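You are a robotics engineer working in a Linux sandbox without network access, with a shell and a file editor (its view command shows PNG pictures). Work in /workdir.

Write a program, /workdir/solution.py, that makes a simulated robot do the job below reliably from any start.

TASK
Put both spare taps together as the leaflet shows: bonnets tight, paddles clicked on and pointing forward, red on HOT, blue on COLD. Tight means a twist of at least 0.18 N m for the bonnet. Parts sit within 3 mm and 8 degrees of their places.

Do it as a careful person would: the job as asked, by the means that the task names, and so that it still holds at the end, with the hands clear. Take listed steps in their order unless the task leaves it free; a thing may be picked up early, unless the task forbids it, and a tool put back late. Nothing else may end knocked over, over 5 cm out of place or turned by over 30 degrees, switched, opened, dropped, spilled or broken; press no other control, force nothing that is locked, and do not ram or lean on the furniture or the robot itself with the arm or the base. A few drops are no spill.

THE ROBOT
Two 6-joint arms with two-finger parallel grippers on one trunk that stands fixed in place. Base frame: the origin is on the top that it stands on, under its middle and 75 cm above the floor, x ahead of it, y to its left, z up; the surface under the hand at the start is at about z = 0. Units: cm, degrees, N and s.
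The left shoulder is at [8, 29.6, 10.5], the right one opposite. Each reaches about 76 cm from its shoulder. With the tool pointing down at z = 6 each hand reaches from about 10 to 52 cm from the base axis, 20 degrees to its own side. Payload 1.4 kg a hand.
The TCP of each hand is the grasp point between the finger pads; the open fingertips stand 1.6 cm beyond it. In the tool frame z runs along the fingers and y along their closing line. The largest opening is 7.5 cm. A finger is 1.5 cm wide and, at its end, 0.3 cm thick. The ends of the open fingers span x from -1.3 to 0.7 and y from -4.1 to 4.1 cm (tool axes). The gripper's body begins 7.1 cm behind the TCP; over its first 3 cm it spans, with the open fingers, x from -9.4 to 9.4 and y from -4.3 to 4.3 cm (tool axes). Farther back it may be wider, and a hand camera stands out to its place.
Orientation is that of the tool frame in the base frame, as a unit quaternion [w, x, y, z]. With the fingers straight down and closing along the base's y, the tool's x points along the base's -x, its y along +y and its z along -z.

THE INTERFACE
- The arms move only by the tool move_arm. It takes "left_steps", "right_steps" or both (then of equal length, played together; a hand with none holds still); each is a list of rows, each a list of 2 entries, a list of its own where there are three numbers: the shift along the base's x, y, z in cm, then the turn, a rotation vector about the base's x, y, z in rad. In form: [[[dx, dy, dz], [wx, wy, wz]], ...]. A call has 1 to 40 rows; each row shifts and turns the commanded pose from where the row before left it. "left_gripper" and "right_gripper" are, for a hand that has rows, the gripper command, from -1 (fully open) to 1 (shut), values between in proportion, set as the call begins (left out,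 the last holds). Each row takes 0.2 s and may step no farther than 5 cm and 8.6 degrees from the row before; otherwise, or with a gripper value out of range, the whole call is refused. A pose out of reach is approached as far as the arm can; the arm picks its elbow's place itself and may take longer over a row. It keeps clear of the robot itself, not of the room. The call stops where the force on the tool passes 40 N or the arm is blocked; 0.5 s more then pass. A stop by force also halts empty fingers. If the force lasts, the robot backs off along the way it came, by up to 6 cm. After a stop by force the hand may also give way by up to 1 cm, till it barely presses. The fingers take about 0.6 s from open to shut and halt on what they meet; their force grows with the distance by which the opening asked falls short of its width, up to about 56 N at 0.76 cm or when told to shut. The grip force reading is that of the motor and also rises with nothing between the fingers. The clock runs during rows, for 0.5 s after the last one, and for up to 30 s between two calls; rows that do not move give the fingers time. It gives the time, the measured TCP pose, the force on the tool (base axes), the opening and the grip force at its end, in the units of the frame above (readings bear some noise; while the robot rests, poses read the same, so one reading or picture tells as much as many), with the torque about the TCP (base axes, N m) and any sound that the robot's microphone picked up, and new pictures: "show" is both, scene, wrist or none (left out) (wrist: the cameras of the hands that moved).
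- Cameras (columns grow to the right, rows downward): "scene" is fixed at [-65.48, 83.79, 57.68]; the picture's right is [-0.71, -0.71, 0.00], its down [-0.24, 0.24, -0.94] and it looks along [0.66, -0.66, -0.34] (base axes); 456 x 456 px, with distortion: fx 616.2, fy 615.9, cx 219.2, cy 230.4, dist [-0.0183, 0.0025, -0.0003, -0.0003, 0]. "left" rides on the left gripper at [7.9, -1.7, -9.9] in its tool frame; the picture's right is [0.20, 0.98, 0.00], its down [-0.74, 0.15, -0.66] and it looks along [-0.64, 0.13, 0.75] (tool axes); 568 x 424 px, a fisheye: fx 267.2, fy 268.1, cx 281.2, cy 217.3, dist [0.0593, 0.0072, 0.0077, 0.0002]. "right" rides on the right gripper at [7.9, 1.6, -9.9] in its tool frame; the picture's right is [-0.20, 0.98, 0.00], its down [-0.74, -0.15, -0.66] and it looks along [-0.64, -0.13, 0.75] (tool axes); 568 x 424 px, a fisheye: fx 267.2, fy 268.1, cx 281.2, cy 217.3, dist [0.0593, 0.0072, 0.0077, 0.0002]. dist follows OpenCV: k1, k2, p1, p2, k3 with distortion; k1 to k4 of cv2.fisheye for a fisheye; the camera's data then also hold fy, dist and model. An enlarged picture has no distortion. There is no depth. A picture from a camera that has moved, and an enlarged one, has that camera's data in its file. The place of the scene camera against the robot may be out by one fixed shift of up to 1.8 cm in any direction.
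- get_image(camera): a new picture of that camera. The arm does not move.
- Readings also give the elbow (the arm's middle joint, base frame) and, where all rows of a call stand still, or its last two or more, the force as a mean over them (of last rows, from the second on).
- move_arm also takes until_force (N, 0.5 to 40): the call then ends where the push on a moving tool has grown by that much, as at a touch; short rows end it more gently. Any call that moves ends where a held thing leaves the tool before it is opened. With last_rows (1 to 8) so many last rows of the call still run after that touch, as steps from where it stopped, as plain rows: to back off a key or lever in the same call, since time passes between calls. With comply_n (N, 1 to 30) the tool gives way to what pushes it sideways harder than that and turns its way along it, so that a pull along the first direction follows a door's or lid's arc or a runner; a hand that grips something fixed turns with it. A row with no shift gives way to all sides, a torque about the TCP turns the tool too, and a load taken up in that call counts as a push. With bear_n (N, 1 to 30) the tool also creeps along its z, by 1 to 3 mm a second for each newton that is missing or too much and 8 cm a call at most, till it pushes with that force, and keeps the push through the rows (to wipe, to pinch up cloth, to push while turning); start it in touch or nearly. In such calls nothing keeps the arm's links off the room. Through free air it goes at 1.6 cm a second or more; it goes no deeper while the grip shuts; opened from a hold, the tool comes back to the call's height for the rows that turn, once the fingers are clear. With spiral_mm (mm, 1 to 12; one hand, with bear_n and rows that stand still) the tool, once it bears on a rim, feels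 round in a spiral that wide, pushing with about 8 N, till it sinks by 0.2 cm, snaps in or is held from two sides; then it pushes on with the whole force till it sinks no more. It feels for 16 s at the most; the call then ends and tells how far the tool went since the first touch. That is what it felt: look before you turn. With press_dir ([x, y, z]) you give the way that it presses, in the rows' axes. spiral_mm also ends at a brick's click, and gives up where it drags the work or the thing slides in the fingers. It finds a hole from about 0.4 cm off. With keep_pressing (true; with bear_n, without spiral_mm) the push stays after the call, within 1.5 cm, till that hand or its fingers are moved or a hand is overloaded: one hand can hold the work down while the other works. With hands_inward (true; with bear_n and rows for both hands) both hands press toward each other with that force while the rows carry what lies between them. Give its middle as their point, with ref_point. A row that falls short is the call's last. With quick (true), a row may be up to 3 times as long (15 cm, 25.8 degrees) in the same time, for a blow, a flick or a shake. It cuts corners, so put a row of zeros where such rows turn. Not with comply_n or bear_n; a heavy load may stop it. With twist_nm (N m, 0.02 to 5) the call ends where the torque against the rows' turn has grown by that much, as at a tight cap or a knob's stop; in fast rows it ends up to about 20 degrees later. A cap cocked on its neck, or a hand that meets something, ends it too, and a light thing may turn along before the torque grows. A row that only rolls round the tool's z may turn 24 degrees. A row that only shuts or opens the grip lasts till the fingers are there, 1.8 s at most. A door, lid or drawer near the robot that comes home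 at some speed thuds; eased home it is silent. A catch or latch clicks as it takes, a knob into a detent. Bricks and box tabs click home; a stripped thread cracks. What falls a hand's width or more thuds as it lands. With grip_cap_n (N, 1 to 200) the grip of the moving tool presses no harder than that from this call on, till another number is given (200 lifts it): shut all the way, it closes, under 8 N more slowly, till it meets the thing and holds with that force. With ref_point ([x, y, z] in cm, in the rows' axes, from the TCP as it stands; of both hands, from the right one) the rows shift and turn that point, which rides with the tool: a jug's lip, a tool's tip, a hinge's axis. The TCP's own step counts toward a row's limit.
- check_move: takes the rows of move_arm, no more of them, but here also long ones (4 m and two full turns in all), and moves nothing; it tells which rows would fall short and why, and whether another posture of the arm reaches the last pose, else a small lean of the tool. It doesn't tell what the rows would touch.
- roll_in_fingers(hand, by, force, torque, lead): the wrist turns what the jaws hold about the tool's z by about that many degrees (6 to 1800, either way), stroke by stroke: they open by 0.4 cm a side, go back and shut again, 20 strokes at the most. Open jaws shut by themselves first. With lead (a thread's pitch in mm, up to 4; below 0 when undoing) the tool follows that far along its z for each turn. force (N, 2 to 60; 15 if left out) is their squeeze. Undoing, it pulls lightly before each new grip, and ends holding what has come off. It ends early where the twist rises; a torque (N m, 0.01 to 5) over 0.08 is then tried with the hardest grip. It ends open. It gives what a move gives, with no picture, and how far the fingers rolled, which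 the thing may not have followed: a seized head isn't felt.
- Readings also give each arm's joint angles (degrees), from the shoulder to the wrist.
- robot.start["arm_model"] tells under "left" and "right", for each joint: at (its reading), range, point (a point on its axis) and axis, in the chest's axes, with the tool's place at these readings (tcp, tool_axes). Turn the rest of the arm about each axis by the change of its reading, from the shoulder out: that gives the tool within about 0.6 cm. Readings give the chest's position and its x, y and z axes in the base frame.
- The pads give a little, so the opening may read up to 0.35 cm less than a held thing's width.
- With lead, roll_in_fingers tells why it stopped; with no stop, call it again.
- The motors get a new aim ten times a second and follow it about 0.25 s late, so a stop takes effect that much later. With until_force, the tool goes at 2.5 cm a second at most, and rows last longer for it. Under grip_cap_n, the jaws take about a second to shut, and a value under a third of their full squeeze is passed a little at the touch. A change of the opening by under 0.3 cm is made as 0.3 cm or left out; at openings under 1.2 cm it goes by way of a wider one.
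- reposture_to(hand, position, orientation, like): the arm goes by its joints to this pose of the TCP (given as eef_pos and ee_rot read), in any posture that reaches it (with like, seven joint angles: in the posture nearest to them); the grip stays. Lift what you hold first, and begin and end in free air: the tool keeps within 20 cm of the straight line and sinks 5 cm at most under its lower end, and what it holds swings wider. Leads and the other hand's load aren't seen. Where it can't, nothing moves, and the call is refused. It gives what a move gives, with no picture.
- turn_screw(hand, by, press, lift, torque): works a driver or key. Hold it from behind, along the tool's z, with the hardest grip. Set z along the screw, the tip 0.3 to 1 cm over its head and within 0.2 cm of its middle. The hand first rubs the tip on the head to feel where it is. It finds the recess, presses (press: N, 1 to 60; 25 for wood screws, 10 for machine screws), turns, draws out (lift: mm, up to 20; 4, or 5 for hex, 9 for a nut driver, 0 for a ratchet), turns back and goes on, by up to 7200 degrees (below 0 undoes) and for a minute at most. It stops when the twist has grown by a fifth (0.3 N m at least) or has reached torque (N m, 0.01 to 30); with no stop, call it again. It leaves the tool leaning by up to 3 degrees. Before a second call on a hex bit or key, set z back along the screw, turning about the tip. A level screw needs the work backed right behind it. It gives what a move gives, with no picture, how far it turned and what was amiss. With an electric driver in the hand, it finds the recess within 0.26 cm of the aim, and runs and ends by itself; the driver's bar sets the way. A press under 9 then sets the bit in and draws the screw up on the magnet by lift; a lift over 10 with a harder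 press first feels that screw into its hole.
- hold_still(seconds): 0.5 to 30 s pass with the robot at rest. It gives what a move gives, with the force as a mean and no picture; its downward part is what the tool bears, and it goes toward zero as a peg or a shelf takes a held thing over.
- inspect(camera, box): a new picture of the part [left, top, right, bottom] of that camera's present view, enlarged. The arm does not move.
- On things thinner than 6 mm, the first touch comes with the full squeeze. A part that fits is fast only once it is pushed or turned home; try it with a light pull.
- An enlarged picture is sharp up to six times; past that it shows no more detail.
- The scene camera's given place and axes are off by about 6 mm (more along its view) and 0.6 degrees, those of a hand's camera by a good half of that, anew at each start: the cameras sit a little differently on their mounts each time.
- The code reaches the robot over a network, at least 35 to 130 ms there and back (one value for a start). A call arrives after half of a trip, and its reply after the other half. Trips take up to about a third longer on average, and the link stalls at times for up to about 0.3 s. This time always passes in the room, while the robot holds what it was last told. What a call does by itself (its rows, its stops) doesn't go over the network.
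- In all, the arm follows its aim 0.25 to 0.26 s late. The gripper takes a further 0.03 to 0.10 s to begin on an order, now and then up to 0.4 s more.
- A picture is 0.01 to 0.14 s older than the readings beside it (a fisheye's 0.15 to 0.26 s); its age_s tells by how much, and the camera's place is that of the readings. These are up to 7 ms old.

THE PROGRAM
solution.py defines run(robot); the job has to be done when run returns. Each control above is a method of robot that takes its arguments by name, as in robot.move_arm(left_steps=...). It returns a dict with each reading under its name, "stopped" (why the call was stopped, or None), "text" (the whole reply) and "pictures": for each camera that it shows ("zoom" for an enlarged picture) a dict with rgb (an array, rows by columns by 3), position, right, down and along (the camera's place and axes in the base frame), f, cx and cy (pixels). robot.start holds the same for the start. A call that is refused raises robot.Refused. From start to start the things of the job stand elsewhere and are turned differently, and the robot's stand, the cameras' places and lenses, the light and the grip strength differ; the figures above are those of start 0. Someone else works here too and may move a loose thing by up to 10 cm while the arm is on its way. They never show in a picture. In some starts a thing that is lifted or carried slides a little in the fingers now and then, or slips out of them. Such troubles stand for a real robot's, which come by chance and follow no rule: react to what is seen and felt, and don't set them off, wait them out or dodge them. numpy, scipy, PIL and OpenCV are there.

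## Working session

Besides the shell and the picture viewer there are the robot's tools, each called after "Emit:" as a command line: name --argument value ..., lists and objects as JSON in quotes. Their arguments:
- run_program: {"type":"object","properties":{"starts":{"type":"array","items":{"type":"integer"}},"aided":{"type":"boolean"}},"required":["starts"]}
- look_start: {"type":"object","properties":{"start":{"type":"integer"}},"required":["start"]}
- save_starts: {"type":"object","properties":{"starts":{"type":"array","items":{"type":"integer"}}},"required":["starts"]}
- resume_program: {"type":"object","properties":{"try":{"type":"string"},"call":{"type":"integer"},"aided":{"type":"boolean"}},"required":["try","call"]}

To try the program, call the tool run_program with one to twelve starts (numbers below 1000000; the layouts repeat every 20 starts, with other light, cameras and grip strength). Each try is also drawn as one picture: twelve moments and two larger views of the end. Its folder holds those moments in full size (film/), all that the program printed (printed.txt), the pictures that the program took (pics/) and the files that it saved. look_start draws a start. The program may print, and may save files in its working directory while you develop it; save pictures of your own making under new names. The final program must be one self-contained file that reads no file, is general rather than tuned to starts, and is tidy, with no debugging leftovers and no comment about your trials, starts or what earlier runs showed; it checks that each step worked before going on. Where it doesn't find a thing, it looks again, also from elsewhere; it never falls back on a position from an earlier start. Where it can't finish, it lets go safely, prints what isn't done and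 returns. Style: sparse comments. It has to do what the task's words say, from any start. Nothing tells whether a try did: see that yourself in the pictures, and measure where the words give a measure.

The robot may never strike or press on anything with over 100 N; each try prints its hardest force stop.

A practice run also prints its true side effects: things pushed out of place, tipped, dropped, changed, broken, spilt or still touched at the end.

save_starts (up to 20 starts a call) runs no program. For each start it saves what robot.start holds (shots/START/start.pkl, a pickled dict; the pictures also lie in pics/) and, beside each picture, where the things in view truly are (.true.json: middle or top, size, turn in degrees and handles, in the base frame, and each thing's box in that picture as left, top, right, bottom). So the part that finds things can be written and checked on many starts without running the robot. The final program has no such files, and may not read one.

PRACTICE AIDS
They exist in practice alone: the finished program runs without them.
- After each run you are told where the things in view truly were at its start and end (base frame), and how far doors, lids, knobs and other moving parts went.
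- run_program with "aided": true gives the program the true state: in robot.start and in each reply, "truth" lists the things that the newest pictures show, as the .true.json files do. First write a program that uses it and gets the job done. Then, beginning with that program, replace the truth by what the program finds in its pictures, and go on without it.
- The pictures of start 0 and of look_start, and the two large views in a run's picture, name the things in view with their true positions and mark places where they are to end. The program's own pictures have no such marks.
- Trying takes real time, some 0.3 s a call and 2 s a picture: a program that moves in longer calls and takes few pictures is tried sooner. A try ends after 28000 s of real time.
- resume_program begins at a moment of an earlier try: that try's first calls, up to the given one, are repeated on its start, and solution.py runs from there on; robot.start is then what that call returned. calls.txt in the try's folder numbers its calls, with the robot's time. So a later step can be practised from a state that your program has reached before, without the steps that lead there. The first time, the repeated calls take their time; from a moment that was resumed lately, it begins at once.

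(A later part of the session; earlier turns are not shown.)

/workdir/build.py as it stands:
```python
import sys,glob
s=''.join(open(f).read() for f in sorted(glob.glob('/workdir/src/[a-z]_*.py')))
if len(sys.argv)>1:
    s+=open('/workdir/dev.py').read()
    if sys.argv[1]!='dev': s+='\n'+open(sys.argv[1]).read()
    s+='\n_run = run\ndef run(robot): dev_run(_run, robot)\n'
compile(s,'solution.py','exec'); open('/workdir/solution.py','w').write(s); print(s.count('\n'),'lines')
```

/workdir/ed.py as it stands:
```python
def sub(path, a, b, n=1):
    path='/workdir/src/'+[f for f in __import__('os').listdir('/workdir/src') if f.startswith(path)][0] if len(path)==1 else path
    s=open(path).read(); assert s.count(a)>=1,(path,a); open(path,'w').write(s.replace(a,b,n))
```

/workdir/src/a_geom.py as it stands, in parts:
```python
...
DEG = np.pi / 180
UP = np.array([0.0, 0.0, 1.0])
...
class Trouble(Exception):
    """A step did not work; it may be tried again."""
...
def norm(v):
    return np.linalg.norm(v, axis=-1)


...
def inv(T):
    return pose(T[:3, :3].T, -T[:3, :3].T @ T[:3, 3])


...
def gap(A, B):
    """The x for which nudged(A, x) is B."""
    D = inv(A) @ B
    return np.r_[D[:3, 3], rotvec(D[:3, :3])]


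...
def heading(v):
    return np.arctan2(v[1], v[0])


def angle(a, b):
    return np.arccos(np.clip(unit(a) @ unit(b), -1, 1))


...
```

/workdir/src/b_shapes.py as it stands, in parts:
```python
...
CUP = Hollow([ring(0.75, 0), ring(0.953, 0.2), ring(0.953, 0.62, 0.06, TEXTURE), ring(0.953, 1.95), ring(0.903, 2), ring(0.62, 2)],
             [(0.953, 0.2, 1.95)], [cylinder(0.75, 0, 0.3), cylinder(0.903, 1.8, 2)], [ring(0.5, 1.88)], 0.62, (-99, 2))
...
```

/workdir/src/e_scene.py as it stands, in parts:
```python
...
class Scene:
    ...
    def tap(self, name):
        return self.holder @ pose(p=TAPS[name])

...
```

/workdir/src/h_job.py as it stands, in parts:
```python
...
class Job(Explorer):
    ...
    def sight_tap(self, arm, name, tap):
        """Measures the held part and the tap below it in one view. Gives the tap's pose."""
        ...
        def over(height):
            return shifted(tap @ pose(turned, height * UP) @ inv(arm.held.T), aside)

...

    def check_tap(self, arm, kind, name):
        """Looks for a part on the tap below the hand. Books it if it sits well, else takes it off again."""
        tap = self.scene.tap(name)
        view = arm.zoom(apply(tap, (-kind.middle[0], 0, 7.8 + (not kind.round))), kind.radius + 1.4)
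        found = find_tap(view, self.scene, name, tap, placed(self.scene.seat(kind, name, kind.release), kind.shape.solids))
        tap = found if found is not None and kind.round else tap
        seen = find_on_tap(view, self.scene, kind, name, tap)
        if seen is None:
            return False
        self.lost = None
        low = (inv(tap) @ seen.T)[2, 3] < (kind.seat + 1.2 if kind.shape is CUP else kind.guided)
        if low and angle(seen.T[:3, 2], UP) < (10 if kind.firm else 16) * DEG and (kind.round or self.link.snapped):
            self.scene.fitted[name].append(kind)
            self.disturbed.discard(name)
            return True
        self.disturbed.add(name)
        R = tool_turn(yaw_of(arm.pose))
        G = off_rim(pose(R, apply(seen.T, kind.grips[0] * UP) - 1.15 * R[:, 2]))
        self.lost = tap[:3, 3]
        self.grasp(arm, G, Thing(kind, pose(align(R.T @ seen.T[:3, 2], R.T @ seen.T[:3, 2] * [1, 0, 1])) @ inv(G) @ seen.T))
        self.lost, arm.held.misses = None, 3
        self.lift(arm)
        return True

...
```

Emit:
run_program --starts '[360,361,363,366,367,369,371,376]' --aided true

```text
start 360: the program ran to its end; ended at 551 s after 407 calls; force stops 0; side effects: none; picture: runs/034_start360/film.png
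truly, at the start (base frame, cm): seal cup middle [18.1, -0.6, 1.5], turned 68.0 degrees; valve stem middle [17.2, 34.0, 2.2], turned -167.0 degrees; spring middle [26.6, 31.7, 0.6], turned -180.0 degrees; seal cup middle [24.5, -17.3, 1.5], turned 142.0 degrees; valve stem middle [16.6, -15.8, 2.7], turned -138.0 degrees; spring middle [17.8, 3.2, 1.2], turned 103.0 degrees; bonnet middle [33.1, 17.1, 1.8], turned 162.0 degrees; red paddle middle [30.0, -22.1, 1.3], turned -12.0 degrees; bonnet middle [30.0, -13.0, 1.8], turned -90.0 degrees; blue paddle middle [32.2, 28.6, 1.3], turned 77.0 degrees; leaflet middle [53.0, -31.2, 13.3], turned -90.0 degrees; blue cold water paddle middle [45.0, 34.8, 20.0], turned to -0.0 degrees (shut 0.0, open 20.0); tap holder middle [28.5, 2.0, 3.8], turned -90.0 degrees; tap kit board middle [28.5, 2.0, 0.7], turned -90.0 degrees; drip tray grille middle [48.2, 40.2, 2.8], turned -92.0 degrees; red hot water paddle middle [45.4, 45.1, 20.0], turned to -0.0 degrees (shut 0.0, open 20.0)
truly, at the end (base frame, cm): seal cup middle [26.5, 18.1, 1.5], turned 120.0 degrees; valve stem middle [17.2, 34.0, 2.2], turned -167.0 degrees; spring middle [26.6, 31.7, 0.6], turned -180.0 degrees; seal cup middle [24.5, -17.3, 1.5], turned 142.0 degrees; valve stem middle [16.6, -15.8, 2.7], turned -138.0 degrees; spring middle [17.8, 3.2, 1.2], turned 103.0 degrees; bonnet middle [33.1, 17.1, 1.8], turned 162.0 degrees; red paddle middle [30.0, -22.1, 1.3], turned -12.0 degrees; bonnet middle [30.0, -13.0, 1.8], turned -90.0 degrees; blue paddle middle [32.2, 28.6, 1.3], turned 77.0 degrees; tap holder middle [28.5, 2.0, 3.8], turned -90.0 degrees; tap kit board middle [28.5, 2.0, 0.7], turned -90.0 degrees; dispenser plug middle [37.0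, -62.5, 18.0], turned 180.0 degrees; blue cold water paddle middle [45.0, 34.8, 20.0], turned to -0.0 degrees (shut 0.0, open 20.0); leaflet middle [53.0, -31.2, 13.3], turned -90.0 degrees; drip tray grille middle [48.2, 40.2, 2.8], turned -92.0 degrees
truly, parts that move: blue cold water paddle turns from 0 (shut) to 20 (open) degrees: -0 at the start, -0 to -0 on the way, -0 at the end; red hot water paddle turns from 0 (shut) to 20 (open) degrees: -0 at the start, -0 to -0 on the way, -0 at the end
551s oomomooooooo
551s real 1433 cpu 123 calls 407

start 361: the program ran to its end; ended at 211 s after 146 calls; force stops 0; side effects: none; picture: runs/034_start361/film.png
truly, at the start (base frame, cm): seal cup middle [17.9, 10.1, 1.5], turned 33.0 degrees; valve stem middle [15.5, 22.0, 2.2], turned -56.0 degrees; spring middle [25.2, 22.7, 1.2], turned -24.0 degrees; seal cup middle [17.1, -15.4, 1.5], turned 72.0 degrees; valve stem middle [20.3, -9.2, 2.7], turned 86.0 degrees; spring middle [18.7, 5.1, 1.2], turned 0.0 degrees; bonnet middle [30.0, 17.0, 1.8], turned -90.0 degrees; red paddle middle [26.2, -24.1, 1.3], turned 62.0 degrees; bonnet middle [32.9, -14.3, 1.8], turned 103.0 degrees; blue paddle middle [29.6, 31.8, 1.1], turned -109.0 degrees; blue cold water paddle middle [45.0, 34.8, 20.0], turned to -0.0 degrees (shut 0.0, open 20.0); leaflet middle [59.9, -22.1, 13.3], turned -95.0 degrees; tap holder middle [28.5, 2.0, 3.8], turned -90.0 degrees; tap kit board middle [28.5, 2.0, 0.7], turned -90.0 degrees; drip tray grille middle [48.2, 40.2, 2.8], turned -92.0 degrees; red hot water paddle middle [45.4, 45.1, 20.0], turned to -0.0 degrees (shut 0.0, open 20.0)
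truly, at the end (base frame, cm): seal cup middle [18.5, 10.9, 1.5], turned 39.0 degrees; valve stem middle [15.5, 22.0, 2.2], turned -56.0 degrees; spring middle [25.2, 22.7, 1.2], turned -24.0 degrees; seal cup middle [17.1, -15.4, 1.5], turned 73.0 degrees; valve stem middle [20.3, -9.2, 2.7], turned 86.0 degrees; spring middle [18.7, 5.1, 1.2], turned 0.0 degrees; bonnet middle [30.0, 17.0, 1.8], turned -90.0 degrees; red paddle middle [26.2, -24.1, 1.3], turned 62.0 degrees; bonnet middle [32.9, -14.3, 1.8], turned 103.0 degrees; blue paddle middle [29.6, 31.8, 1.1], turned -109.0 degrees; tap holder middle [28.5, 2.0, 3.8], turned -90.0 degrees; tap kit board middle [28.5, 2.0, 0.7], turned -90.0 degrees; dispenser plug middle [37.0, -62.5, 18.0], turned 180.0 degrees; blue cold water paddle middle [45.0, 34.8, 20.0], turned to -0.0 degrees (shut 0.0, open 20.0); leaflet middle [59.9, -22.1, 13.3], turned -95.0 degrees; grey and yellow cloth middle [57.3, 12.3, 1.1], its own corners [[49.1, 19.0, 0.3], [44.2, 19.5, 0.3], [55.0, 22.8, 0.3], [48.2, 15.5, 0.8]], 32% lying open
truly, parts that move: blue cold water paddle turns from 0 (shut) to 20 (open) degrees: -0 at the start, -0 to -0 on the way, -0 at the end; red hot water paddle turns from 0 (shut) to 20 (open) degrees: -0 at the start, -0 to -0 on the way, -0 at the end
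206s stopped in row 10 (left hand): the held thing left the tool; trying again
cent call last):
  File "solution.py", line 2246, in dev_run
    body(robot)
    ~~~~^^^^^^^
  File "solution.py", line 2277, in run
    if arm.held: job.insist(job.set_aside, arm)
                 ~~~~~~~~~~^^^^^^^^^^^^^^^^^^^^
  File "solution.py", line 2188, in g
    r = f(*a, **k)
  File "solution.py", line 2078, in insist
    return action(*arguments)
  File "solution.py", line 1857, in set_aside
    plan = Plan(self.scene, self.arms, arm.held.kind, TAPS, setbacks=self.setbacks)
                                       ^^^^^^^^^^^^^
AttributeError: 'NoneType' object has no attribute 'kind'

211s real 527 cpu 48 calls 146

start 363: the program ran to its end; ended at 529 s after 412 calls; force stops 0; side effects: none; picture: runs/034_start363/film.png
truly, at the start (base frame, cm): seal cup middle [17.9, -6.8, 1.5], turned 36.0 degrees; valve stem middle [39.7, 24.4, 2.2], turned -44.0 degrees; spring middle [23.8, 13.1, 1.2], turned -54.0 degrees; seal cup middle [16.6, 3.3, 1.5], turned 173.0 degrees; valve stem middle [22.1, -21.4, 2.7], turned 104.0 degrees; spring middle [31.0, -27.5, 1.2], turned -21.0 degrees; bonnet middle [31.7, 9.0, 1.8], turned -49.0 degrees; red paddle middle [28.5, -33.4, 1.3], turned 25.0 degrees; bonnet middle [32.4, -22.5, 1.8], turned 144.0 degrees; blue paddle middle [22.1, 27.0, 0.8], turned 103.0 degrees; leaflet middle [55.6, -36.2, 13.3], turned -90.0 degrees; red hot water paddle middle [45.4, 35.1, 20.0], turned to -0.0 degrees (shut 0.0, open 20.0); blue cold water paddle middle [45.0, 24.8, 20.0], turned to -0.0 degrees (shut 0.0, open 20.0); drip tray grille middle [48.2, 30.2, 2.8], turned -92.0 degrees; drip tray middle [48.2, 30.2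, 1.9], turned -92.0 degrees; tap holder middle [28.5, -8.0, 3.8], turned -90.0 degrees
truly, at the end (base frame, cm): seal cup middle [36.3, -28.1, 1.5], turned -30.0 degrees; valve stem middle [39.7, 24.4, 2.2], turned -44.0 degrees; spring middle [23.8, 13.1, 1.2], turned -54.0 degrees; seal cup middle [18.5, 0.0, 1.5], turned 151.0 degrees; valve stem middle [22.1, -21.4, 2.7], turned 104.0 degrees; spring middle [31.0, -27.5, 1.2], turned -21.0 degrees; bonnet middle [31.7, 9.0, 1.8], turned -48.0 degrees; red paddle middle [28.5, -33.4, 1.3], turned 25.0 degrees; bonnet middle [32.4, -22.5, 1.8], turned 144.0 degrees; blue paddle middle [22.1, 27.0, 0.8], turned 103.0 degrees; tap holder middle [28.5, -8.0, 3.8], turned -90.0 degrees; tap kit board middle [28.5, -8.0, 0.7], turned -90.0 degrees; red hot water paddle middle [45.4, 35.1, 20.0], turned to -0.0 degrees (shut 0.0, open 20.0); blue cold water paddle middle [45.0, 24.8, 20.0], turned to -0.0 degrees (shut 0.0, open 20.0); drip tray grille middle [48.2, 30.2, 2.8], turned -92.0 degrees; drip tray middle [48.2, 30.2, 1.9], turned -92.0 degrees
truly, parts that move: red hot water paddle turns from 0 (shut) to 20 (open) degrees: -0 at the start, -0 to -0 on the way, -0 at the end; blue cold water paddle turns from 0 (shut) to 20 (open) degrees: -0 at the start, -0 to -0 on the way, -0 at the end
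529s oooooommooom
529s real 1462 cpu 110 calls 412

start 366: the program ran to its end; ended at 533 s after 409 calls; force stops 0; side effects: none; picture: runs/034_start366/film.png
truly, at the start (base frame, cm): seal cup middle [19.8, 9.3, 1.5], turned 76.0 degrees; valve stem middle [21.7, 26.1, 2.2], turned 73.0 degrees; spring middle [16.5, 16.2, 1.2], turned 38.0 degrees; seal cup middle [18.0, -8.7, 1.5], turned -136.0 degrees; valve stem middle [18.1, -21.7, 2.7], turned -40.0 degrees; spring middle [24.3, -24.5, 1.2], turned 42.0 degrees; bonnet middle [30.2, 9.2, 1.8], turned 28.0 degrees; red paddle middle [19.7, -30.5, 1.3], turned -90.0 degrees; bonnet middle [33.0, -26.1, 1.8], turned -118.0 degrees; blue paddle middle [26.0, 28.9, 0.8], turned 0.0 degrees; red hot water paddle middle [45.4, 35.1, 20.0], turned to -0.0 degrees (shut 0.0, open 20.0); leaflet middle [61.0, -30.2, 13.3], turned -91.0 degrees; blue cold water paddle middle [45.0, 24.8, 20.0], turned to -0.0 degrees (shut 0.0, open 20.0); drip tray grille middle [48.2, 30.2, 2.8], turned -92.0 degrees; drip tray middle [48.2, 30.2, 1.9], turned -92.0 degrees; tap holder middle [28.5, -8.0, 3.8], turned -90.0 degrees
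truly, at the end (base frame, cm): seal cup middle [18.4, -0.1, 1.5], turned -2.0 degrees; valve stem middle [21.7, 26.1, 2.2], turned 73.0 degrees; spring middle [16.5, 16.2, 1.2], turned 38.0 degrees; seal cup middle [19.1, -15.4, 1.5], turned -121.0 degrees; valve stem middle [18.1, -21.7, 2.7], turned -40.0 degrees; spring middle [24.3, -24.5, 1.2], turned 42.0 degrees; bonnet middle [30.2, 9.2, 1.8], turned 28.0 degrees; red paddle middle [19.6, -30.5, 1.3], turned -90.0 degrees; bonnet middle [33.0, -26.1, 1.8], turned -118.0 degrees; blue paddle middle [26.0, 28.9, 0.8], turned 0.0 degrees; tap holder middle [28.5, -8.0, 3.8], turned -90.0 degrees; tap kit board middle [28.5, -8.0, 0.7], turned -90.0 degrees; red hot water paddle middle [45.4, 35.1, 20.0], turned to -0.0 degrees (shut 0.0, open 20.0); blue cold water paddle middle [45.0, 24.8, 20.0], turned to -0.0 degrees (shut 0.0, open 20.0); drip tray grille middle [48.2, 30.2, 2.8], turned -92.0 degrees; drip tray middle [48.2, 30.2, 1.9], turned -92.0 degrees
truly, parts that move: red hot water paddle turns from 0 (shut) to 20 (open) degrees: -0 at the start, -0 to -0 on the way, -0 at the end; blue cold water paddle turns from 0 (shut) to 20 (open) degrees: -0 at the start, -0 to -0 on the way, -0 at the end
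79s the seal cup is not where it was; trying again
533s oooooooooooo
533s real 1409 cpu 104 calls 409

start 367: the program ran to its end; ended at 560 s after 433 calls; force stops 0; side effects: none; picture: runs/034_start367/film.png
truly, at the start (base frame, cm): seal cup middle [16.6, 7.6, 1.5], turned -140.0 degrees; valve stem middle [33.3, 35.6, 2.2], turned 48.0 degrees; spring middle [16.9, 36.9, 0.7], turned 124.0 degrees; seal cup middle [22.9, -13.9, 1.5], turned -124.0 degrees; valve stem middle [19.4, -23.2, 2.7], turned -22.0 degrees; spring middle [16.6, 2.5, 1.2], turned -59.0 degrees; bonnet middle [28.7, 16.9, 1.8], turned -113.0 degrees; red paddle middle [30.9, -18.6, 1.3], turned 107.0 degrees; bonnet middle [30.0, -13.0, 1.8], turned -90.0 degrees; blue paddle middle [27.1, 25.0, 1.3], turned 176.0 degrees; blue cold water paddle middle [45.0, 34.8, 20.0], turned to -0.0 degrees (shut 0.0, open 20.0); leaflet middle [57.3, -18.9, 13.3], turned -91.0 degrees; tap holder middle [28.5, 2.0, 3.8], turned -90.0 degrees; tap kit board middle [28.5, 2.0, 0.7], turned -90.0 degrees; drip tray grille middle [48.2, 40.2, 2.8], turned -92.0 degrees; red hot water paddle middle [45.4, 45.1, 20.0], turned to -0.0 degrees (shut 0.0, open 20.0)
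truly, at the end (base frame, cm): seal cup middle [18.6, 11.9, 1.5], turned 175.0 degrees; valve stem middle [33.3, 35.6, 2.2], turned 48.0 degrees; seal cup middle [22.9, -13.9, 1.5], turned -124.0 degrees; valve stem middle [19.4, -23.2, 2.7], turned -21.0 degrees; spring middle [16.6, 2.5, 1.2], turned -59.0 degrees; bonnet middle [28.7, 16.9, 1.8], turned -113.0 degrees; red paddle middle [30.9, -18.6, 1.3], turned 107.0 degrees; bonnet middle [30.0, -13.0, 1.8], turned -90.0 degrees; blue paddle middle [27.1, 25.0, 1.3], turned 176.0 degrees; tap holder middle [28.5, 2.0, 3.8], turned -90.0 degrees; tap kit board middle [28.5, 2.0, 0.7], turned -90.0 degrees; dispenser plug middle [37.0, -62.5, 18.0], turned 180.0 degrees; leaflet middle [57.3, -18.9, 13.3], turned -91.0 degrees; blue cold water paddle middle [45.0, 34.8, 20.0], turned to -0.0 degrees (shut 0.0, open 20.0); grey and yellow cloth middle [57.3, 12.3, 1.1], its own corners [[49.1, 19.0, 0.3], [44.2, 19.5, 0.3], [55.0, 22.8, 0.3], [48.2, 15.5, 0.8]], 32% lying open; drip tray grille middle [48.2, 40.2, 2.8], turned -92.0 degrees
truly, parts that move: blue cold water paddle turns from 0 (shut) to 20 (open) degrees: -0 at the start, -0 to -0 on the way, -0 at the end; red hot water paddle turns from 0 (shut) to 20 (open) degrees: -0 at the start, -0 to -0 on the way, -0 at the end
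560s oooooommoomo
560s real 1432 cpu 128 calls 433

start 369: the program ran to its end; ended at 273 s after 198 calls; force stops 0; side effects: none; picture: runs/034_start369/film.png
truly, at the start (base frame, cm): seal cup middle [25.7, -23.5, 1.5], turned -82.0 degrees; valve stem middle [34.2, 20.1, 2.7], turned -77.0 degrees; spring middle [24.0, 14.5, 1.2], turned 123.0 degrees; seal cup middle [21.1, -14.0, 1.5], turned -89.0 degrees; valve stem middle [22.0, -24.8, 2.7], turned -105.0 degrees; bonnet middle [33.5, 9.7, 1.8], turned 32.0 degrees; red paddle middle [31.6, -31.9, 1.3], turned 70.0 degrees; bonnet middle [30.0, -23.0, 1.8], turned -90.0 degrees; blue paddle middle [15.0, 15.7, 1.0], turned -179.0 degrees; red hot water paddle middle [45.4, 35.1, 20.0], turned to -0.0 degrees (shut 0.0, open 20.0); leaflet middle [59.5, -30.1, 13.3], turned -92.0 degrees; blue cold water paddle middle [45.0, 24.8, 20.0], turned to -0.0 degrees (shut 0.0, open 20.0); drip tray grille middle [48.2, 30.2, 2.8], turned -92.0 degrees; drip tray middle [48.2, 30.2, 1.9], turned -92.0 degrees; tap holder middle [28.5, -8.0, 3.8], turned -90.0 degrees; tap kit board middle [28.5, -8.0, 0.7], turned -90.0 degrees
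truly, at the end (base frame, cm): seal cup middle [22.0, -3.7, 1.5], turned -67.0 degrees; valve stem middle [34.2, 20.1, 2.7], turned -77.0 degrees; spring middle [24.0, 14.5, 1.2], turned 123.0 degrees; seal cup middle [21.1, -14.0, 1.5], turned -88.0 degrees; valve stem middle [22.0, -24.8, 2.7], turned -105.0 degrees; spring middle [17.9, -29.0, 1.2], turned 127.0 degrees; bonnet middle [33.5, 9.7, 1.8], turned 32.0 degrees; red paddle middle [31.6, -31.9, 1.3], turned 70.0 degrees; bonnet middle [30.0, -23.0, 1.8], turned -90.0 degrees; blue paddle middle [15.0, 15.7, 1.0], turned -179.0 degrees; tap holder middle [28.5, -8.0, 3.8], turned -90.0 degrees; tap kit board middle [28.5, -8.0, 0.7], turned -90.0 degrees; red hot water paddle middle [45.4, 35.1, 20.0], turned to -0.0 degrees (shut 0.0, open 20.0); blue cold water paddle middle [45.0, 24.8, 20.0], turned to -0.0 degrees (shut 0.0, open 20.0); drip tray grille middle [48.2, 30.2, 2.8], turned -92.0 degrees; drip tray middle [48.2, 30.2, 1.9], turned -92.0 degrees
truly, parts that move: red hot water paddle turns from 0 (shut) to 20 (open) degrees: -0 at the start, -0 to -0 on the way, -0 at the end; blue cold water paddle turns from 0 (shut) to 20 (open) degrees: -0 at the start, -0 to -0 on the way, -0 at the end
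268s stopped in row 11 (right hand): the held thing left the tool; trying again
cent call last):
  File "solution.py", line 2246, in dev_run
    body(robot)
    ~~~~^^^^^^^
  File "solution.py", line 2277, in run
    if arm.held: job.insist(job.set_aside, arm)
                 ~~~~~~~~~~^^^^^^^^^^^^^^^^^^^^
  File "solution.py", line 2188, in g
    r = f(*a, **k)
  File "solution.py", line 2078, in insist
    return action(*arguments)
  File "solution.py", line 1857, in set_aside
    plan = Plan(self.scene, self.arms, arm.held.kind, TAPS, setbacks=self.setbacks)
                                       ^^^^^^^^^^^^^
AttributeError: 'NoneType' object has no attribute 'kind'

273s real 722 cpu 69 calls 198

start 371: the program ran to its end; ended at 540 s after 423 calls; force stops 0; side effects: none; picture: runs/034_start371/film.png
truly, at the start (base frame, cm): seal cup middle [17.6, -15.4, 1.5], turned -33.0 degrees; valve stem middle [17.1, 29.9, 2.7], turned -101.0 degrees; spring middle [32.3, 26.3, 1.2], turned -89.0 degrees; seal cup middle [24.3, -23.3, 1.5], turned 38.0 degrees; valve stem middle [31.1, -23.1, 2.7], turned 13.0 degrees; bonnet middle [34.0, 18.3, 1.8], turned 162.0 degrees; red paddle middle [18.9, -22.8, 1.3], turned 3.0 degrees; bonnet middle [30.0, -13.0, 1.8], turned -90.0 degrees; blue paddle middle [26.2, 25.8, 1.3], turned -81.0 degrees; blue cold water paddle middle [45.0, 34.8, 20.0], turned to -0.0 degrees (shut 0.0, open 20.0); leaflet middle [57.6, -21.8, 13.3], turned -78.0 degrees; tap holder middle [28.5, 2.0, 3.8], turned -90.0 degrees; tap kit board middle [28.5, 2.0, 0.7], turned -90.0 degrees; drip tray grille middle [48.2, 40.2, 2.8], turned -92.0 degrees; red hot water paddle middle [45.4, 45.1, 20.0], turned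 to -0.0 degrees (shut 0.0, open 20.0); drip tray middle [48.2, 40.2, 1.9], turned -92.0 degrees
truly, at the end (base frame, cm): seal cup middle [17.6, -15.4, 1.5], turned -33.0 degrees; valve stem middle [17.1, 29.9, 2.7], turned -101.0 degrees; spring middle [32.3, 26.3, 1.2], turned -89.0 degrees; seal cup middle [26.5, -20.2, 1.5], turned 47.0 degrees; valve stem middle [31.1, -23.1, 2.7], turned 13.0 degrees; spring middle [19.8, -9.3, 1.2], turned -85.0 degrees; bonnet middle [34.0, 18.3, 1.8], turned 162.0 degrees; red paddle middle [18.9, -22.8, 1.3], turned 3.0 degrees; bonnet middle [30.0, -13.0, 1.8], turned -90.0 degrees; blue paddle middle [26.2, 25.8, 1.3], turned -82.0 degrees; blue cold water paddle middle [45.0, 34.8, 20.0], turned to -0.0 degrees (shut 0.0, open 20.0); red hot water paddle middle [45.4, 45.1, 20.0], turned to -0.0 degrees (shut 0.0, open 20.0); tap holder middle [28.5, 2.0, 3.8], turned -90.0 degrees; tap kit board middle [28.5, 2.0, 0.7], turned -90.0 degrees; drip tray grille middle [48.2, 40.2, 2.8], turned -92.0 degrees; drip tray middle [48.2, 40.2, 1.9], turned -92.0 degrees
truly, parts that move: blue cold water paddle turns from 0 (shut) to 20 (open) degrees: -0 at the start, -0 to -0 on the way, -0 at the end; red hot water paddle turns from 0 (shut) to 20 (open) degrees: -0 at the start, -0 to -0 on the way, -0 at the end
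540s oomooomooooo
540s real 1460 cpu 130 calls 423

start 376: the program ran to its end; ended at 573 s after 443 calls; force stops 0; side effects: none; picture: runs/034_start376/film.png
truly, at the start (base frame, cm): seal cup middle [16.8, 2.3, 1.5], turned 32.0 degrees; valve stem middle [26.8, 28.2, 2.7], turned 63.0 degrees; spring middle [34.5, 29.1, 1.2], turned -84.0 degrees; seal cup middle [18.6, -6.6, 1.5], turned -126.0 degrees; valve stem middle [18.8, -23.2, 2.7], turned -164.0 degrees; spring middle [17.5, -14.7, 1.2], turned -128.0 degrees; bonnet middle [28.5, 15.6, 1.8], turned 41.0 degrees; red paddle middle [27.1, -19.3, 1.3], turned -17.0 degrees; bonnet middle [31.4, -12.3, 1.8], turned -57.0 degrees; blue paddle middle [20.6, 33.4, 1.1], turned -154.0 degrees; leaflet middle [57.4, -21.4, 13.3], turned -82.0 degrees; blue cold water paddle middle [45.0, 34.8, 20.0], turned to -0.0 degrees (shut 0.0, open 20.0); tap holder middle [28.5, 2.0, 3.8], turned -90.0 degrees; tap kit board middle [28.5, 2.0, 0.7], turned -90.0 degrees; drip tray grille middle [48.2, 40.2, 2.8], turned -92.0 degrees; red hot water paddle middle [45.4, 45.1, 20.0], turned to -0.0 degrees (shut 0.0, open 20.0)
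truly, at the end (base frame, cm): seal cup middle [18.4, 12.1, 1.5], turned 30.0 degrees; valve stem middle [26.8, 28.2, 2.7], turned 63.0 degrees; spring middle [34.5, 29.1, 1.2], turned -84.0 degrees; seal cup middle [18.6, -6.6, 1.5], turned -127.0 degrees; valve stem middle [18.8, -23.2, 2.7], turned -164.0 degrees; spring middle [17.5, -14.7, 1.2], turned -128.0 degrees; bonnet middle [28.5, 15.6, 1.8], turned 41.0 degrees; red paddle middle [27.1, -19.3, 1.3], turned -17.0 degrees; bonnet middle [31.4, -12.3, 1.8], turned -57.0 degrees; blue paddle middle [20.6, 33.4, 1.1], turned -155.0 degrees; tap holder middle [28.5, 2.0, 3.8], turned -90.0 degrees; tap kit board middle [28.5, 2.0, 0.7], turned -90.0 degrees; dispenser plug middle [37.0, -62.5, 18.0], turned 180.0 degrees; leaflet middle [57.4, -21.4, 13.3], turned -82.0 degrees; blue cold water paddle middle [45.0, 34.8, 20.0], turned to -0.0 degrees (shut 0.0, open 20.0); grey and yellow cloth middle [57.3, 12.3, 1.1], its own corners [[49.1, 19.0, 0.3], [44.2, 19.5, 0.3], [55.0, 22.8, 0.3], [48.2, 15.5, 0.8]], 32% lying open
truly, parts that move: blue cold water paddle turns from 0 (shut) to 20 (open) degrees: -0 at the start, -0 to -0 on the way, -0 at the end; red hot water paddle turns from 0 (shut) to 20 (open) degrees: -0 at the start, -0 to -0 on the way, -0 at the end
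573s omooommoomoo
573s real 1474 cpu 119 calls 443
```

```bash
cd /workdir; grep -h TRIAL runs/034_*/trace.txt | awk '{k=$5" "$6; n[k]++; if($7=="ok") ok[k]++; o[k]+=$8; if($8<mn[k]||!mn[k]) mn[k]=$8} END {for(k in n) print k, ok[k]"/"n[k], o[k]/n[k], mn[k]}' | sort -n; for d in runs/034_*; do grep -B40 "TRIAL.*\(miss\|other\)" $d/trace.txt | grep "TRIAL.*\(miss\|other\)\|lower left\|held" | grep -B2 "TRIAL" | cut -c1-150; done | grep -v "^--" | head -60
```

```text
6 7.25 10/13 1.51692 1.40
6 7.50 10/13 1.51769 1.42
10 7.25 9/13 1.45462 1.38
10 7.50 13/14 1.46786 1.43
15 7.25 11/14 1.40214 1.36
15 7.50 12/13 1.38385 1.34
[132 c132 206s]   lower left 0.46 z 9.28 F [-1.9, 0.0, 0.0]
[133 c133 206s]   held 133 True 0.77 open 1.51 mid [ 0.07 -0.01  1.5 ] moved [ 0.66 -0.03 -0.79] [-0.34  6.11 -0.08]
[133 c133 206s] TRIAL 6 7.50 miss 1.51
[192 c192 281s]   lower left 0.60 z 9.42 F [-0.5, -0.3, 0.3]
[193 c193 281s]   held 193 True 0.77 open 1.36 mid [ 0.15 -0.02  1.53] moved [ 0.62 -0.09 -0.54] [-0.02  2.46 -0.73]
[193 c193 281s] TRIAL 15 7.50 miss 1.36
[75 c75 117s]   lower left 0.45 z 9.27 F [-0.5, -0.5, -0.5]
[76 c76 117s]   held 76 True 0.77 open 1.45 mid [ 0.06 -0.01  1.48] moved [ 0.4  -0.    0.19] [-0.01  5.37  0.15]
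[76 c76 117s] TRIAL 6 7.25 miss 1.40
[243 c243 318s]   lower left 0.36 z 9.18 F [-0.4, -0.4, -0.9]
[244 c244 318s]   held 244 True 0.71 open 1.45 mid [0.04 0.01 1.44] moved [ 0.85  0.1  -1.23] [0.03 7.   0.19]
[244 c244 318s] TRIAL 6 7.50 miss 1.45
[276 c276 363s]   lower left 0.53 z 9.35 F [0.0, -0.6, -0.6]
[277 c277 363s]   held 277 True 0.70 open 1.39 mid [0.1  0.   1.52] moved [ 1.9  -0.   -1.69] [ 1.29 10.58 -0.28]
[277 c277 363s] TRIAL 10 7.25 miss 1.49
[402 c402 514s]   lower left 0.43 z 9.25 F [0.0, 0.6, 0.2]
[403 c403 514s]   held 403 True 0.70 open 1.42 mid [ 0.04 -0.01  1.48] moved [ 0.65  0.02 -0.96] [ 0.07  5.48 -1.47]
[403 c403 514s] TRIAL 15 7.25 miss 1.42
[253 c253 346s]   lower left 0.39 z 9.36 F [2.4, -2.3, 0.2]
[254 c254 346s]   held 254 True 0.72 open 1.54 mid [ 0.05 -0.    1.7 ] moved [ 0.74  0.01 -0.79] [-0.14  8.25 -0.18]
[254 c254 346s] TRIAL 6 7.25 miss 1.54
[286 c286 386s]   lower left 0.53 z 9.35 F [-0.7, 1.7, -0.7]
[287 c287 386s]   held 287 True 0.74 open 1.48 mid [-0.01 -0.    1.55] moved [ 0.26 -0.03 -0.44] [0.02 5.51 0.14]
[287 c287 386s] TRIAL 10 7.50 miss 1.48
[388 c388 506s]   lower left 0.16 z 8.99 F [0.1, -0.2, 0.4]
[389 c389 506s]   held 389 True 0.66 open 1.46 mid [ 0.15 -0.02  1.43] moved [ 1.86 -0.11 -2.01] [-0.21  9.86  0.37]
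[389 c389 506s] TRIAL 10 7.25 miss 1.46
[131 c131 188s]   lower left 0.60 z 9.43 F [-0.2, -0.6, -0.3]
[132 c132 188s]   held 132 True 0.69 open 1.44 mid [0.13 0.01 1.58] moved [ 0.65 -0.03 -0.51] [0.51 5.67 0.16]
[132 c132 188s] TRIAL 10 7.25 miss 1.44
[259 c259 344s]   lower left 0.49 z 9.31 F [-0.1, -0.9, 1.5]
[260 c260 344s]   held 260 True 0.68 open 1.41 mid [0.   0.   1.48] moved [ 0.12 -0.05  0.03] [ 0.08  0.9  -0.74]
[260 c260 344s] TRIAL 15 7.25 miss 1.41
[113 c113 168s]   lower left 0.37 z 9.19 F [0.0, -0.6, -0.1]
[114 c114 168s]   held 114 True 0.76 open 1.45 mid [ 0.08 -0.02  1.36] moved [ 1.39 -0.11 -1.58] [-0.17  9.98 -1.3 ]
[114 c114 168s] TRIAL 10 7.25 miss 1.45
[243 c243 322s]   lower left 0.24 z 9.06 F [0.4, 0.4, 0.8]
[244 c244 322s]   held 244 True 0.77 open 1.39 mid [ 0.17 -0.02  1.41] moved [ 0.37 -0.07 -0.31] [-0.02  0.58 -0.05]
[244 c244 322s] TRIAL 15 7.25 miss 1.39
[279 c279 367s]   lower left 0.22 z 9.09 F [-1.1, 1.0, -1.2]
[280 c280 367s]   held 280 True 0.77 open 1.54 mid [ 0.05 -0.01  1.55] moved [ 0.71 -0.03 -1.25] [ 0.09 15.34 -0.34]
[280 c280 367s] TRIAL 6 7.50 miss 1.54
[377 c377 487s]   lower left 0.31 z 9.14 F [-0.6, 0.5, -1.0]
[378 c378 487s]   held 378 True 0.72 open 1.43 mid [ 0.08 -0.01  1.44] moved [ 1.76  0.05 -1.91] [-2.81 12.03 -1.02]
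[378 c378 487s] TRIAL 6 7.25 miss 1.61
```

```bash
cd /workdir; python3 - <<'EOF'
from ed import sub
sub('e', '(0, 90, 180), 18, 1.9, 6, (1.6, 1.15)', '(0, 90, 180), 18, 1.9, 12, (1.6, 1.15)')
sub('h', '''        tap = self.sight_tap(arm, name, self.scene.tap(name))
        if name in self.disturbed:''', '''        tap = self.sight_tap(arm, name, self.scene.tap(name))
        if norm(gap(start, over(kind.entry))[3:]) > 12 * DEG:
            raise Trouble(f"the {kind.name} has swung in the fingers")
        if name in self.disturbed:''')
EOF
grep -B12 -A2 "did not go" runs/032_start351/trace.txt | grep -v "board\|recover" | cut -c1-165;  grep -B9 -A1 "did not go" runs/032_start345/trace.txt | grep -v "board\|recover" | cut -c1-165
```

```text
[173 c173 205s]   held 173 True 0.79 open 0.49 mid [0.03 0.   1.94] moved [ 0.1   0.03 -0.19] [-0.01  0.04  0.  ]
[173 c173 205s]   tap 173 COLD moved [ 0.02  0.64 -0.25] part [-0.59 -1.44 71.27] lean [0.16 0.8 ]
[175 c175 206s]   held 175 True 0.82 open 0.49 mid [0.04 0.   1.92] moved [ 0.08  0.   -0.13] [ 0.01 -0.08  0.  ]
[175 c175 206s]   tap 175 COLD moved [ 1.01 -0.69 -0.26] part [-1.5   0.76 68.32] lean [0.4  0.14]
[177 c177 208s]   held 177 True 0.79 open 0.49 mid [0.04 0.   1.93] moved [-0.02  0.01  0.04] [0.01 0.03 0.  ]
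[177 c177 208s]   tap 177 COLD moved [-0.14  0.1  -0.05] part [-0.98  1.08 68.66] lean [ 0.04 -0.14]
[179 c179 209s]   held 179 True 0.79 open 0.49 mid [ 0.04 -0.    1.94] moved [-0.01 -0.04  0.1 ] [ 0.08  0.   -0.  ]
[179 c179 209s]   tap 179 COLD moved [ 0.7  -0.92 -0.06] part [ 0.11  1.98 70.08] lean [-0.22 -0.17]
[181 c181 212s]   stop/heard: stopped in row 2 (right hand): the force on the tool changed by as muc None
[182 c182 213s]   stop/heard: stopped in row 1 (right hand): the force on the tool changed by as muc None
[182 c182 213s]   lower left 1.17 z 10.75 F [-0.9, -1.6, 0.2]
[183 c183 213s]   held 183 True 0.83 open 0.49 mid [0.04 0.   1.94] moved [ 0.01  0.01 -0.04] [-0.01 -0.09  0.  ]
[183 c183 213s] PRINT the valve stem did not go onto the COLD tap; trying again
[185 c185 216s]  insert right cost 1.0 G [28.32 -3.47  9.58] yaw 64 pitch -1 COLD
--
[303 c303 300s]  insert left cost 1.8 G [28.23  6.6   9.43] yaw -47 pitch 15 HOT
[306 c306 304s]   held 306 True 0.72 open 1.15 mid [0.17 0.01 1.42] moved [ 0. -0. -0.] [ 0. -0. -0.]
[306 c306 304s]   tap 306 HOT moved [ 0.46  0.26 -0.07] part [ -1.63  -0.1  120.44] lean [-0.01 -0.25]
[310 c310 309s]   held 310 True 0.74 open 1.15 mid [0.12 0.01 1.42] moved [-0.47 -0.03  0.06] [ 0.01 -8.95  0.01]
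[310 c310 309s]   tap 310 HOT moved [0.76 0.58 0.53] part [  0.66  -1.83 102.2 ] lean [-6.01  6.77]
[312 c312 312s]   held 312 True 0.74 open 1.15 mid [0.12 0.01 1.42] moved [ 0. -0.  0.] [ 0. -0. -0.]
[312 c312 312s]   tap 312 HOT moved [-0.77 -0.48 -0.  ] part [ -0.26  -0.17 104.74] lean [0.06 0.39]
[313 c313 314s]   stop/heard: stopped in row 2 (left hand): the force on the tool changed by as much None
[314 c314 315s]   stop/heard: stopped in row 1 (left hand): the force on the tool changed by as much None
[314 c314 315s]   lower left 2.34 z 11.79 F [-2.0, 0.7, 0.3]
[315 c315 315s]   held 315 True 0.72 open 1.15 mid [0.11 0.01 1.35] moved [-0.1  -0.03 -0.74] [-0.02 -0.09 -0.01]
[315 c315 315s] PRINT the spring did not go onto the HOT tap; trying again
[317 c317 320s]  insert left cost 2.1 G [28.35  6.47  9.37] yaw -32 pitch 6 HOT
--
[323 c323 325s]   held 323 True 0.71 open 1.15 mid [0.11 0.01 1.35] moved [ 0. -0. -0.] [ 0. -0.  0.]
[323 c323 325s]   tap 323 HOT moved [-0.51 -0.06 -0.49] part [ -0.35   0.97 103.45] lean [-0.    0.09]
[325 c325 328s]   held 325 True 0.71 open 1.15 mid [0.11 0.01 1.35] moved [ 0.  0. -0.] [ 0. -0.  0.]
[325 c325 328s]   tap 325 HOT moved [-1.19 -1.13 -0.07] part [ -0.48   2.1  102.75] lean [-0.16 -0.38]
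[327 c327 330s]   held 327 True 0.71 open 1.15 mid [0.11 0.01 1.35] moved [0. 0. 0.] [-0. -0. -0.]
[327 c327 330s]   tap 327 HOT moved [ 0.28  0.07 -0.26] part [ -0.51   1.47 102.77] lean [-0.1  -0.16]
[329 c329 332s]   held 329 True 0.71 open 1.15 mid [0.11 0.01 1.35] moved [0. 0. 0.] [ 0. -0.  0.]
[329 c329 332s]   tap 329 HOT moved [-0.44 -0.25 -0.14] part [ -0.05  -0.19 104.09] lean [-0.27  0.11]
[331 c331 336s]   stop/heard: stopped in row 2 (left hand): the force on the tool changed by as much None
[332 c332 337s]   stop/heard: stopped in row 1 (left hand): the force on the tool changed by as much None
[332 c332 337s]   lower left 2.30 z 11.66 F [-0.5, 0.5, 0.0]
[333 c333 337s]   held 333 True 0.73 open 1.15 mid [0.05 0.01 1.28] moved [-0.67 -0.01 -0.67] [  0.01 -14.85   0.02]
[333 c333 337s] PRINT the spring did not go onto the HOT tap; trying again
[335 c335 341s]  insert left cost 3.0 G [28.24  6.26  9.28] yaw -122 pitch -9 HOT
[424 c424 789s]   held 424 True 0.87 open 1.66 mid [2.1  0.01 0.32] moved [-0.12  0.13 -0.94] [-0.12 -0.16  0.73]
[425 c425 791s]  insert right cost 3.1 G [28.09 -3.21 10.28] yaw 0 pitch 15 COLD
[428 c428 798s]   held 428 True 0.89 open 1.66 mid [2.12 0.03 0.29] moved [ 0.15  0.13 -0.38] [0.29 0.46 0.37]
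[428 c428 798s]   tap 428 COLD moved [0.13 0.08 0.25] part [ -1.48 -28.65 108.43] lean [ 0.4  -0.34]
[432 c432 803s]   stop/heard: stopped in row 2 (right hand): the force on the tool changed by as muc None
[433 c433 804s]   stop/heard: stopped in row 1 (right hand): the force on the tool changed by as muc None
[433 c433 804s]   lower left 0.94 z 11.23 F [0.0, -0.3, -0.4]
[434 c434 804s]   held 434 True 0.88 open 1.66 mid [2.14 0.03 0.25] moved [ 0.26  0.06 -0.35] [0.07 0.34 0.07]
[434 c434 804s] PRINT the blue paddle did not go onto the COLD tap; trying again
```

```bash
cd /workdir; python3 - <<'EOF'
from ed import sub
sub('h', '''12 * DEG:
            raise Trouble(f"the {kind.name} has swung''', '''12 * DEG:
            arm.held.misses += 1
            raise Trouble(f"the {kind.name} has swung''')
EOF
for d in runs/02[67]_* runs/03[12]_*; do awk '/==== insist/{k=$0} /on_tap/ && k~/paddle/ {print $NF}' $d/trace.txt; done | tr -d ')' | sort -n | tr '\n' ' '; echo; for d in runs/03[12]_*; do awk '/==== insist/{k=$0} /on_tap/ && k~/paddle/ {print}' $d/trace.txt; done | cut -c1-120 | head -12; cat src/a_geom.py
```

```text
-0.7 -0.6 -0.4 -0.4 -0.4 -0.4 -0.4 -0.4 -0.4 -0.3 -0.3 -0.3 -0.3 -0.2 -0.2 -0.2 -0.2 -0.2 -0.2 -0.2 -0.2 -0.1 -0.1 -0.1 -0.1 -0.1 -0.1 -0.1 -0.1 -0.1 -0.1 -0.1 -0.0 -0.0 -0.0 -0.0 -0.0 -0.0 -0.0 -0.0 -0.0 -0.0 -0.0 0.0 0.0 0.0 0.0 0.0 0.0 0.0 0.1 0.1 0.1 0.1 0.1 0.1 0.1 0.1 0.1 0.1 0.1 0.1 0.2 0.2 0.2 0.2 0.3 0.3 0.4 0.4 
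[435 c435 750s]   on_tap 435 (array([-0.01, -0.02,  8.58]), 0.86, 'lean', 1, 'yaw', -0.1)
[479 c479 829s]   on_tap 479 (array([0.  , 0.12, 8.66]), 0.84, 'lean', 1, 'yaw', 0.1)
[439 c439 766s]   on_tap 439 (array([ 0.02, -0.01,  8.6 ]), 0.88, 'lean', 1, 'yaw', -0.1)
[484 c484 849s]   on_tap 484 (array([-0.03,  0.03,  8.66]), 0.87, 'lean', 1, 'yaw', -0.0)
[552 c552 987s]   on_tap 552 (array([ 0.1 , -0.01,  8.6 ]), 0.87, 'lean', 1, 'yaw', 0.1)
[598 c598 1082s]   on_tap 598 (array([ 0.07, -0.01,  8.6 ]), 0.83, 'lean', 1, 'yaw', -0.3)
[447 c447 775s]   on_tap 447 (array([-0.01,  0.06,  8.65]), 0.91, 'lean', 1, 'yaw', -0.1)
[493 c493 869s]   on_tap 493 (array([-0.04,  0.1 ,  8.65]), 0.9, 'lean', 1, 'yaw', -0.0)
[387 c387 720s]   on_tap 387 (array([-0.11,  0.11,  8.61]), 0.94, 'lean', 1, 'yaw', -0.1)
[412 c412 776s]   on_tap 412 (array([-0.04,  0.02,  8.6 ]), 0.9, 'lean', 0, 'yaw', -0.2)
[419 c419 750s]   on_tap 419 (array([0.03, 0.01, 8.61]), 0.91, 'lean', 1, 'yaw', -0.1)
[463 c463 834s]   on_tap 463 (array([-0.02,  0.04,  8.63]), 0.89, 'lean', 1, 'yaw', -0.0)
"""Puts the two spare taps together: cups, stems, springs, bonnets, paddles. Units: cm, N, rad."""
import collections
import functools
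import itertools

import cv2
import numpy as np
from scipy.spatial import ConvexHull, cKDTree
from scipy.spatial.transform import Rotation

DEG = np.pi / 180
UP = np.array([0.0, 0.0, 1.0])
DOWN = np.diag([-1.0, 1.0, -1.0])
SIDE = {"left": 1, "right": -1}


class Trouble(Exception):
    """A step did not work; it may be tried again."""


# ---------------------------------------------------------------- geometry

def norm(v):
    return np.linalg.norm(v, axis=-1)


def unit(v):
    v = np.asarray(v, float)
    return v / np.maximum(norm(v), 1e-12)[..., None]


def wrap(a):
    return (a + np.pi) % (2 * np.pi) - np.pi


def turn(w):
    return cv2.Rodrigues(np.array(w, float))[0]


def rotvec(R):
    return Rotation.from_matrix(R).as_rotvec()


def pose(R=None, p=(0, 0, 0)):
    T = np.eye(4)
    if R is not None:
        T[:3, :3] = R
    T[:3, 3] = p
    return T


def inv(T):
    return pose(T[:3, :3].T, -T[:3, :3].T @ T[:3, 3])


def apply(T, P):
    return np.asarray(P, float) @ T[:3, :3].T + T[:3, 3]


def shifted(T, d):
    return pose(T[:3, :3], T[:3, 3] + d)


def nudged(T, x):
    return T @ pose(turn(x[3:]), x[:3])


def gap(A, B):
    """The x for which nudged(A, x) is B."""
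    D = inv(A) @ B
    return np.r_[D[:3, 3], rotvec(D[:3, :3])]


def carried(lever, doubt):
    """The covariance of a nudge to a pose, from the doubt in one to a frame that stands at lever within it."""
    R, p = lever[:3, :3], lever[:3, 3]
    carry = np.block([[R, np.cross(p, R.T).T], [np.zeros((3, 3)), R]])
    return carry @ np.diag(np.square(doubt)) @ carry.T


def about(frame, w):
    """The motion that turns by w in a frame's axes, about its origin."""
    return frame @ pose(turn(w)) @ inv(frame)


def between(start, goal):
    """Poses along the straight way to a goal."""
    d, w = goal[:3, 3] - start[:3, 3], rotvec(goal[:3, :3] @ start[:3, :3].T)
    n = int(max(norm(d) / 1.5, norm(w) / (6 * DEG))) + 1
    return [pose(turn(w * t) @ start[:3, :3], start[:3, 3] + d * t) for t in np.arange(1, n + 1) / n]


def heading(v):
    return np.arctan2(v[1], v[0])


def angle(a, b):
    return np.arccos(np.clip(unit(a) @ unit(b), -1, 1))


def align(a, b):
    """The smallest rotation that takes direction a to b."""
    return turn(unit(np.cross(a, b)) * angle(a, b))


def hull(points):
    """A convex solid as rows of face planes."""
    return np.unique(np.round(ConvexHull(points).equations, 6), axis=0)


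def box(x0, x1, y0, y1, z0, z1):
    return hull(list(itertools.product((x0, x1), (y0, y1), (z0, z1))))


def cylinder(r, z0, z1, x=0.0, y=0.0):
    a = np.arange(20) * np.pi / 10
    wall = np.c_[np.cos(a), np.sin(a), 0 * a, -r * 0.99 - x * np.cos(a) - y * np.sin(a)]
    return np.vstack([wall, [0, 0, 1, -z1], [0, 0, -1, z0]])


def placed(T, solids):
    back = inv(T)
    return [s @ back for s in solids]


def clearance(points, solids):
    return min(((points @ s[:, :3].T + s[:, 3]).max(1).min() for s in solids), default=99.0)


def crossings(points, eye, solids, grow):
    """For each solid, grown by a margin, which points have it between them and the eye."""
    planes, firsts = np.vstack(solids), np.cumsum([0] + [len(s) for s in solids[:-1]])
    a = planes[:, :3] @ points.T + planes[:, 3:] - grow
    b = (planes[:, :3] @ eye + planes[:, 3] - grow)[:, None]
    t = a / np.where(np.abs(a - b) < 1e-9, 1e-9, a - b)
    enter, leave = np.where(b <= a, t, 0).clip(0), np.where(b > a, t, 1).clip(None, 1)
    if len(solids) == 1:
        return (enter.max(0) < leave.min(0))[None]
    return np.maximum.reduceat(enter, firsts) < np.minimum.reduceat(leave, firsts)


def hidden(points, eye, solids, grow):
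    out = np.zeros(len(points), bool)
    if len(solids) > 3 and len(points):
        middle = points.mean(0)
        solids = itertools.compress(solids, crossings(middle[None], eye, solids, grow + norm(points - middle).max())[:, 0])
    for solid in solids:
        out |= crossings(points, eye, [solid], grow)[0]
    return out
```

```bash
cd /workdir; python3 - <<'EOF'
from ed import sub
sub('h', '''        low = (inv(tap) @ seen.T)[2, 3] < (kind.seat + 1.2 if kind.shape is CUP else kind.guided)
        if low and angle(seen.T[:3, 2], UP) < (10 if kind.firm else 16) * DEG and (kind.round or self.link.snapped):
''', '''        if self.sits(kind, inv(tap) @ seen.T):
''')
sub('h', '''    def check_tap(self, arm, kind, name):''', '''    def sits(self, kind, T):
        """Whether a part at T, in its tap's axes, is down and upright; a paddle also clicked on and pointing forward."""
        down = T[2, 3] < (kind.seat + 1.2 if kind.shape is CUP else kind.guided)
        upright = angle(T[:3, 2], UP) < (10 if kind.firm else 16) * DEG
        return down and upright and (kind.round or (self.link.snapped and abs(heading(-T[:3, 0])) < 7 * DEG))

    def check_tap(self, arm, kind, name):''')
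EOF
python3 build.py dev
```

```text
2262 lines
```

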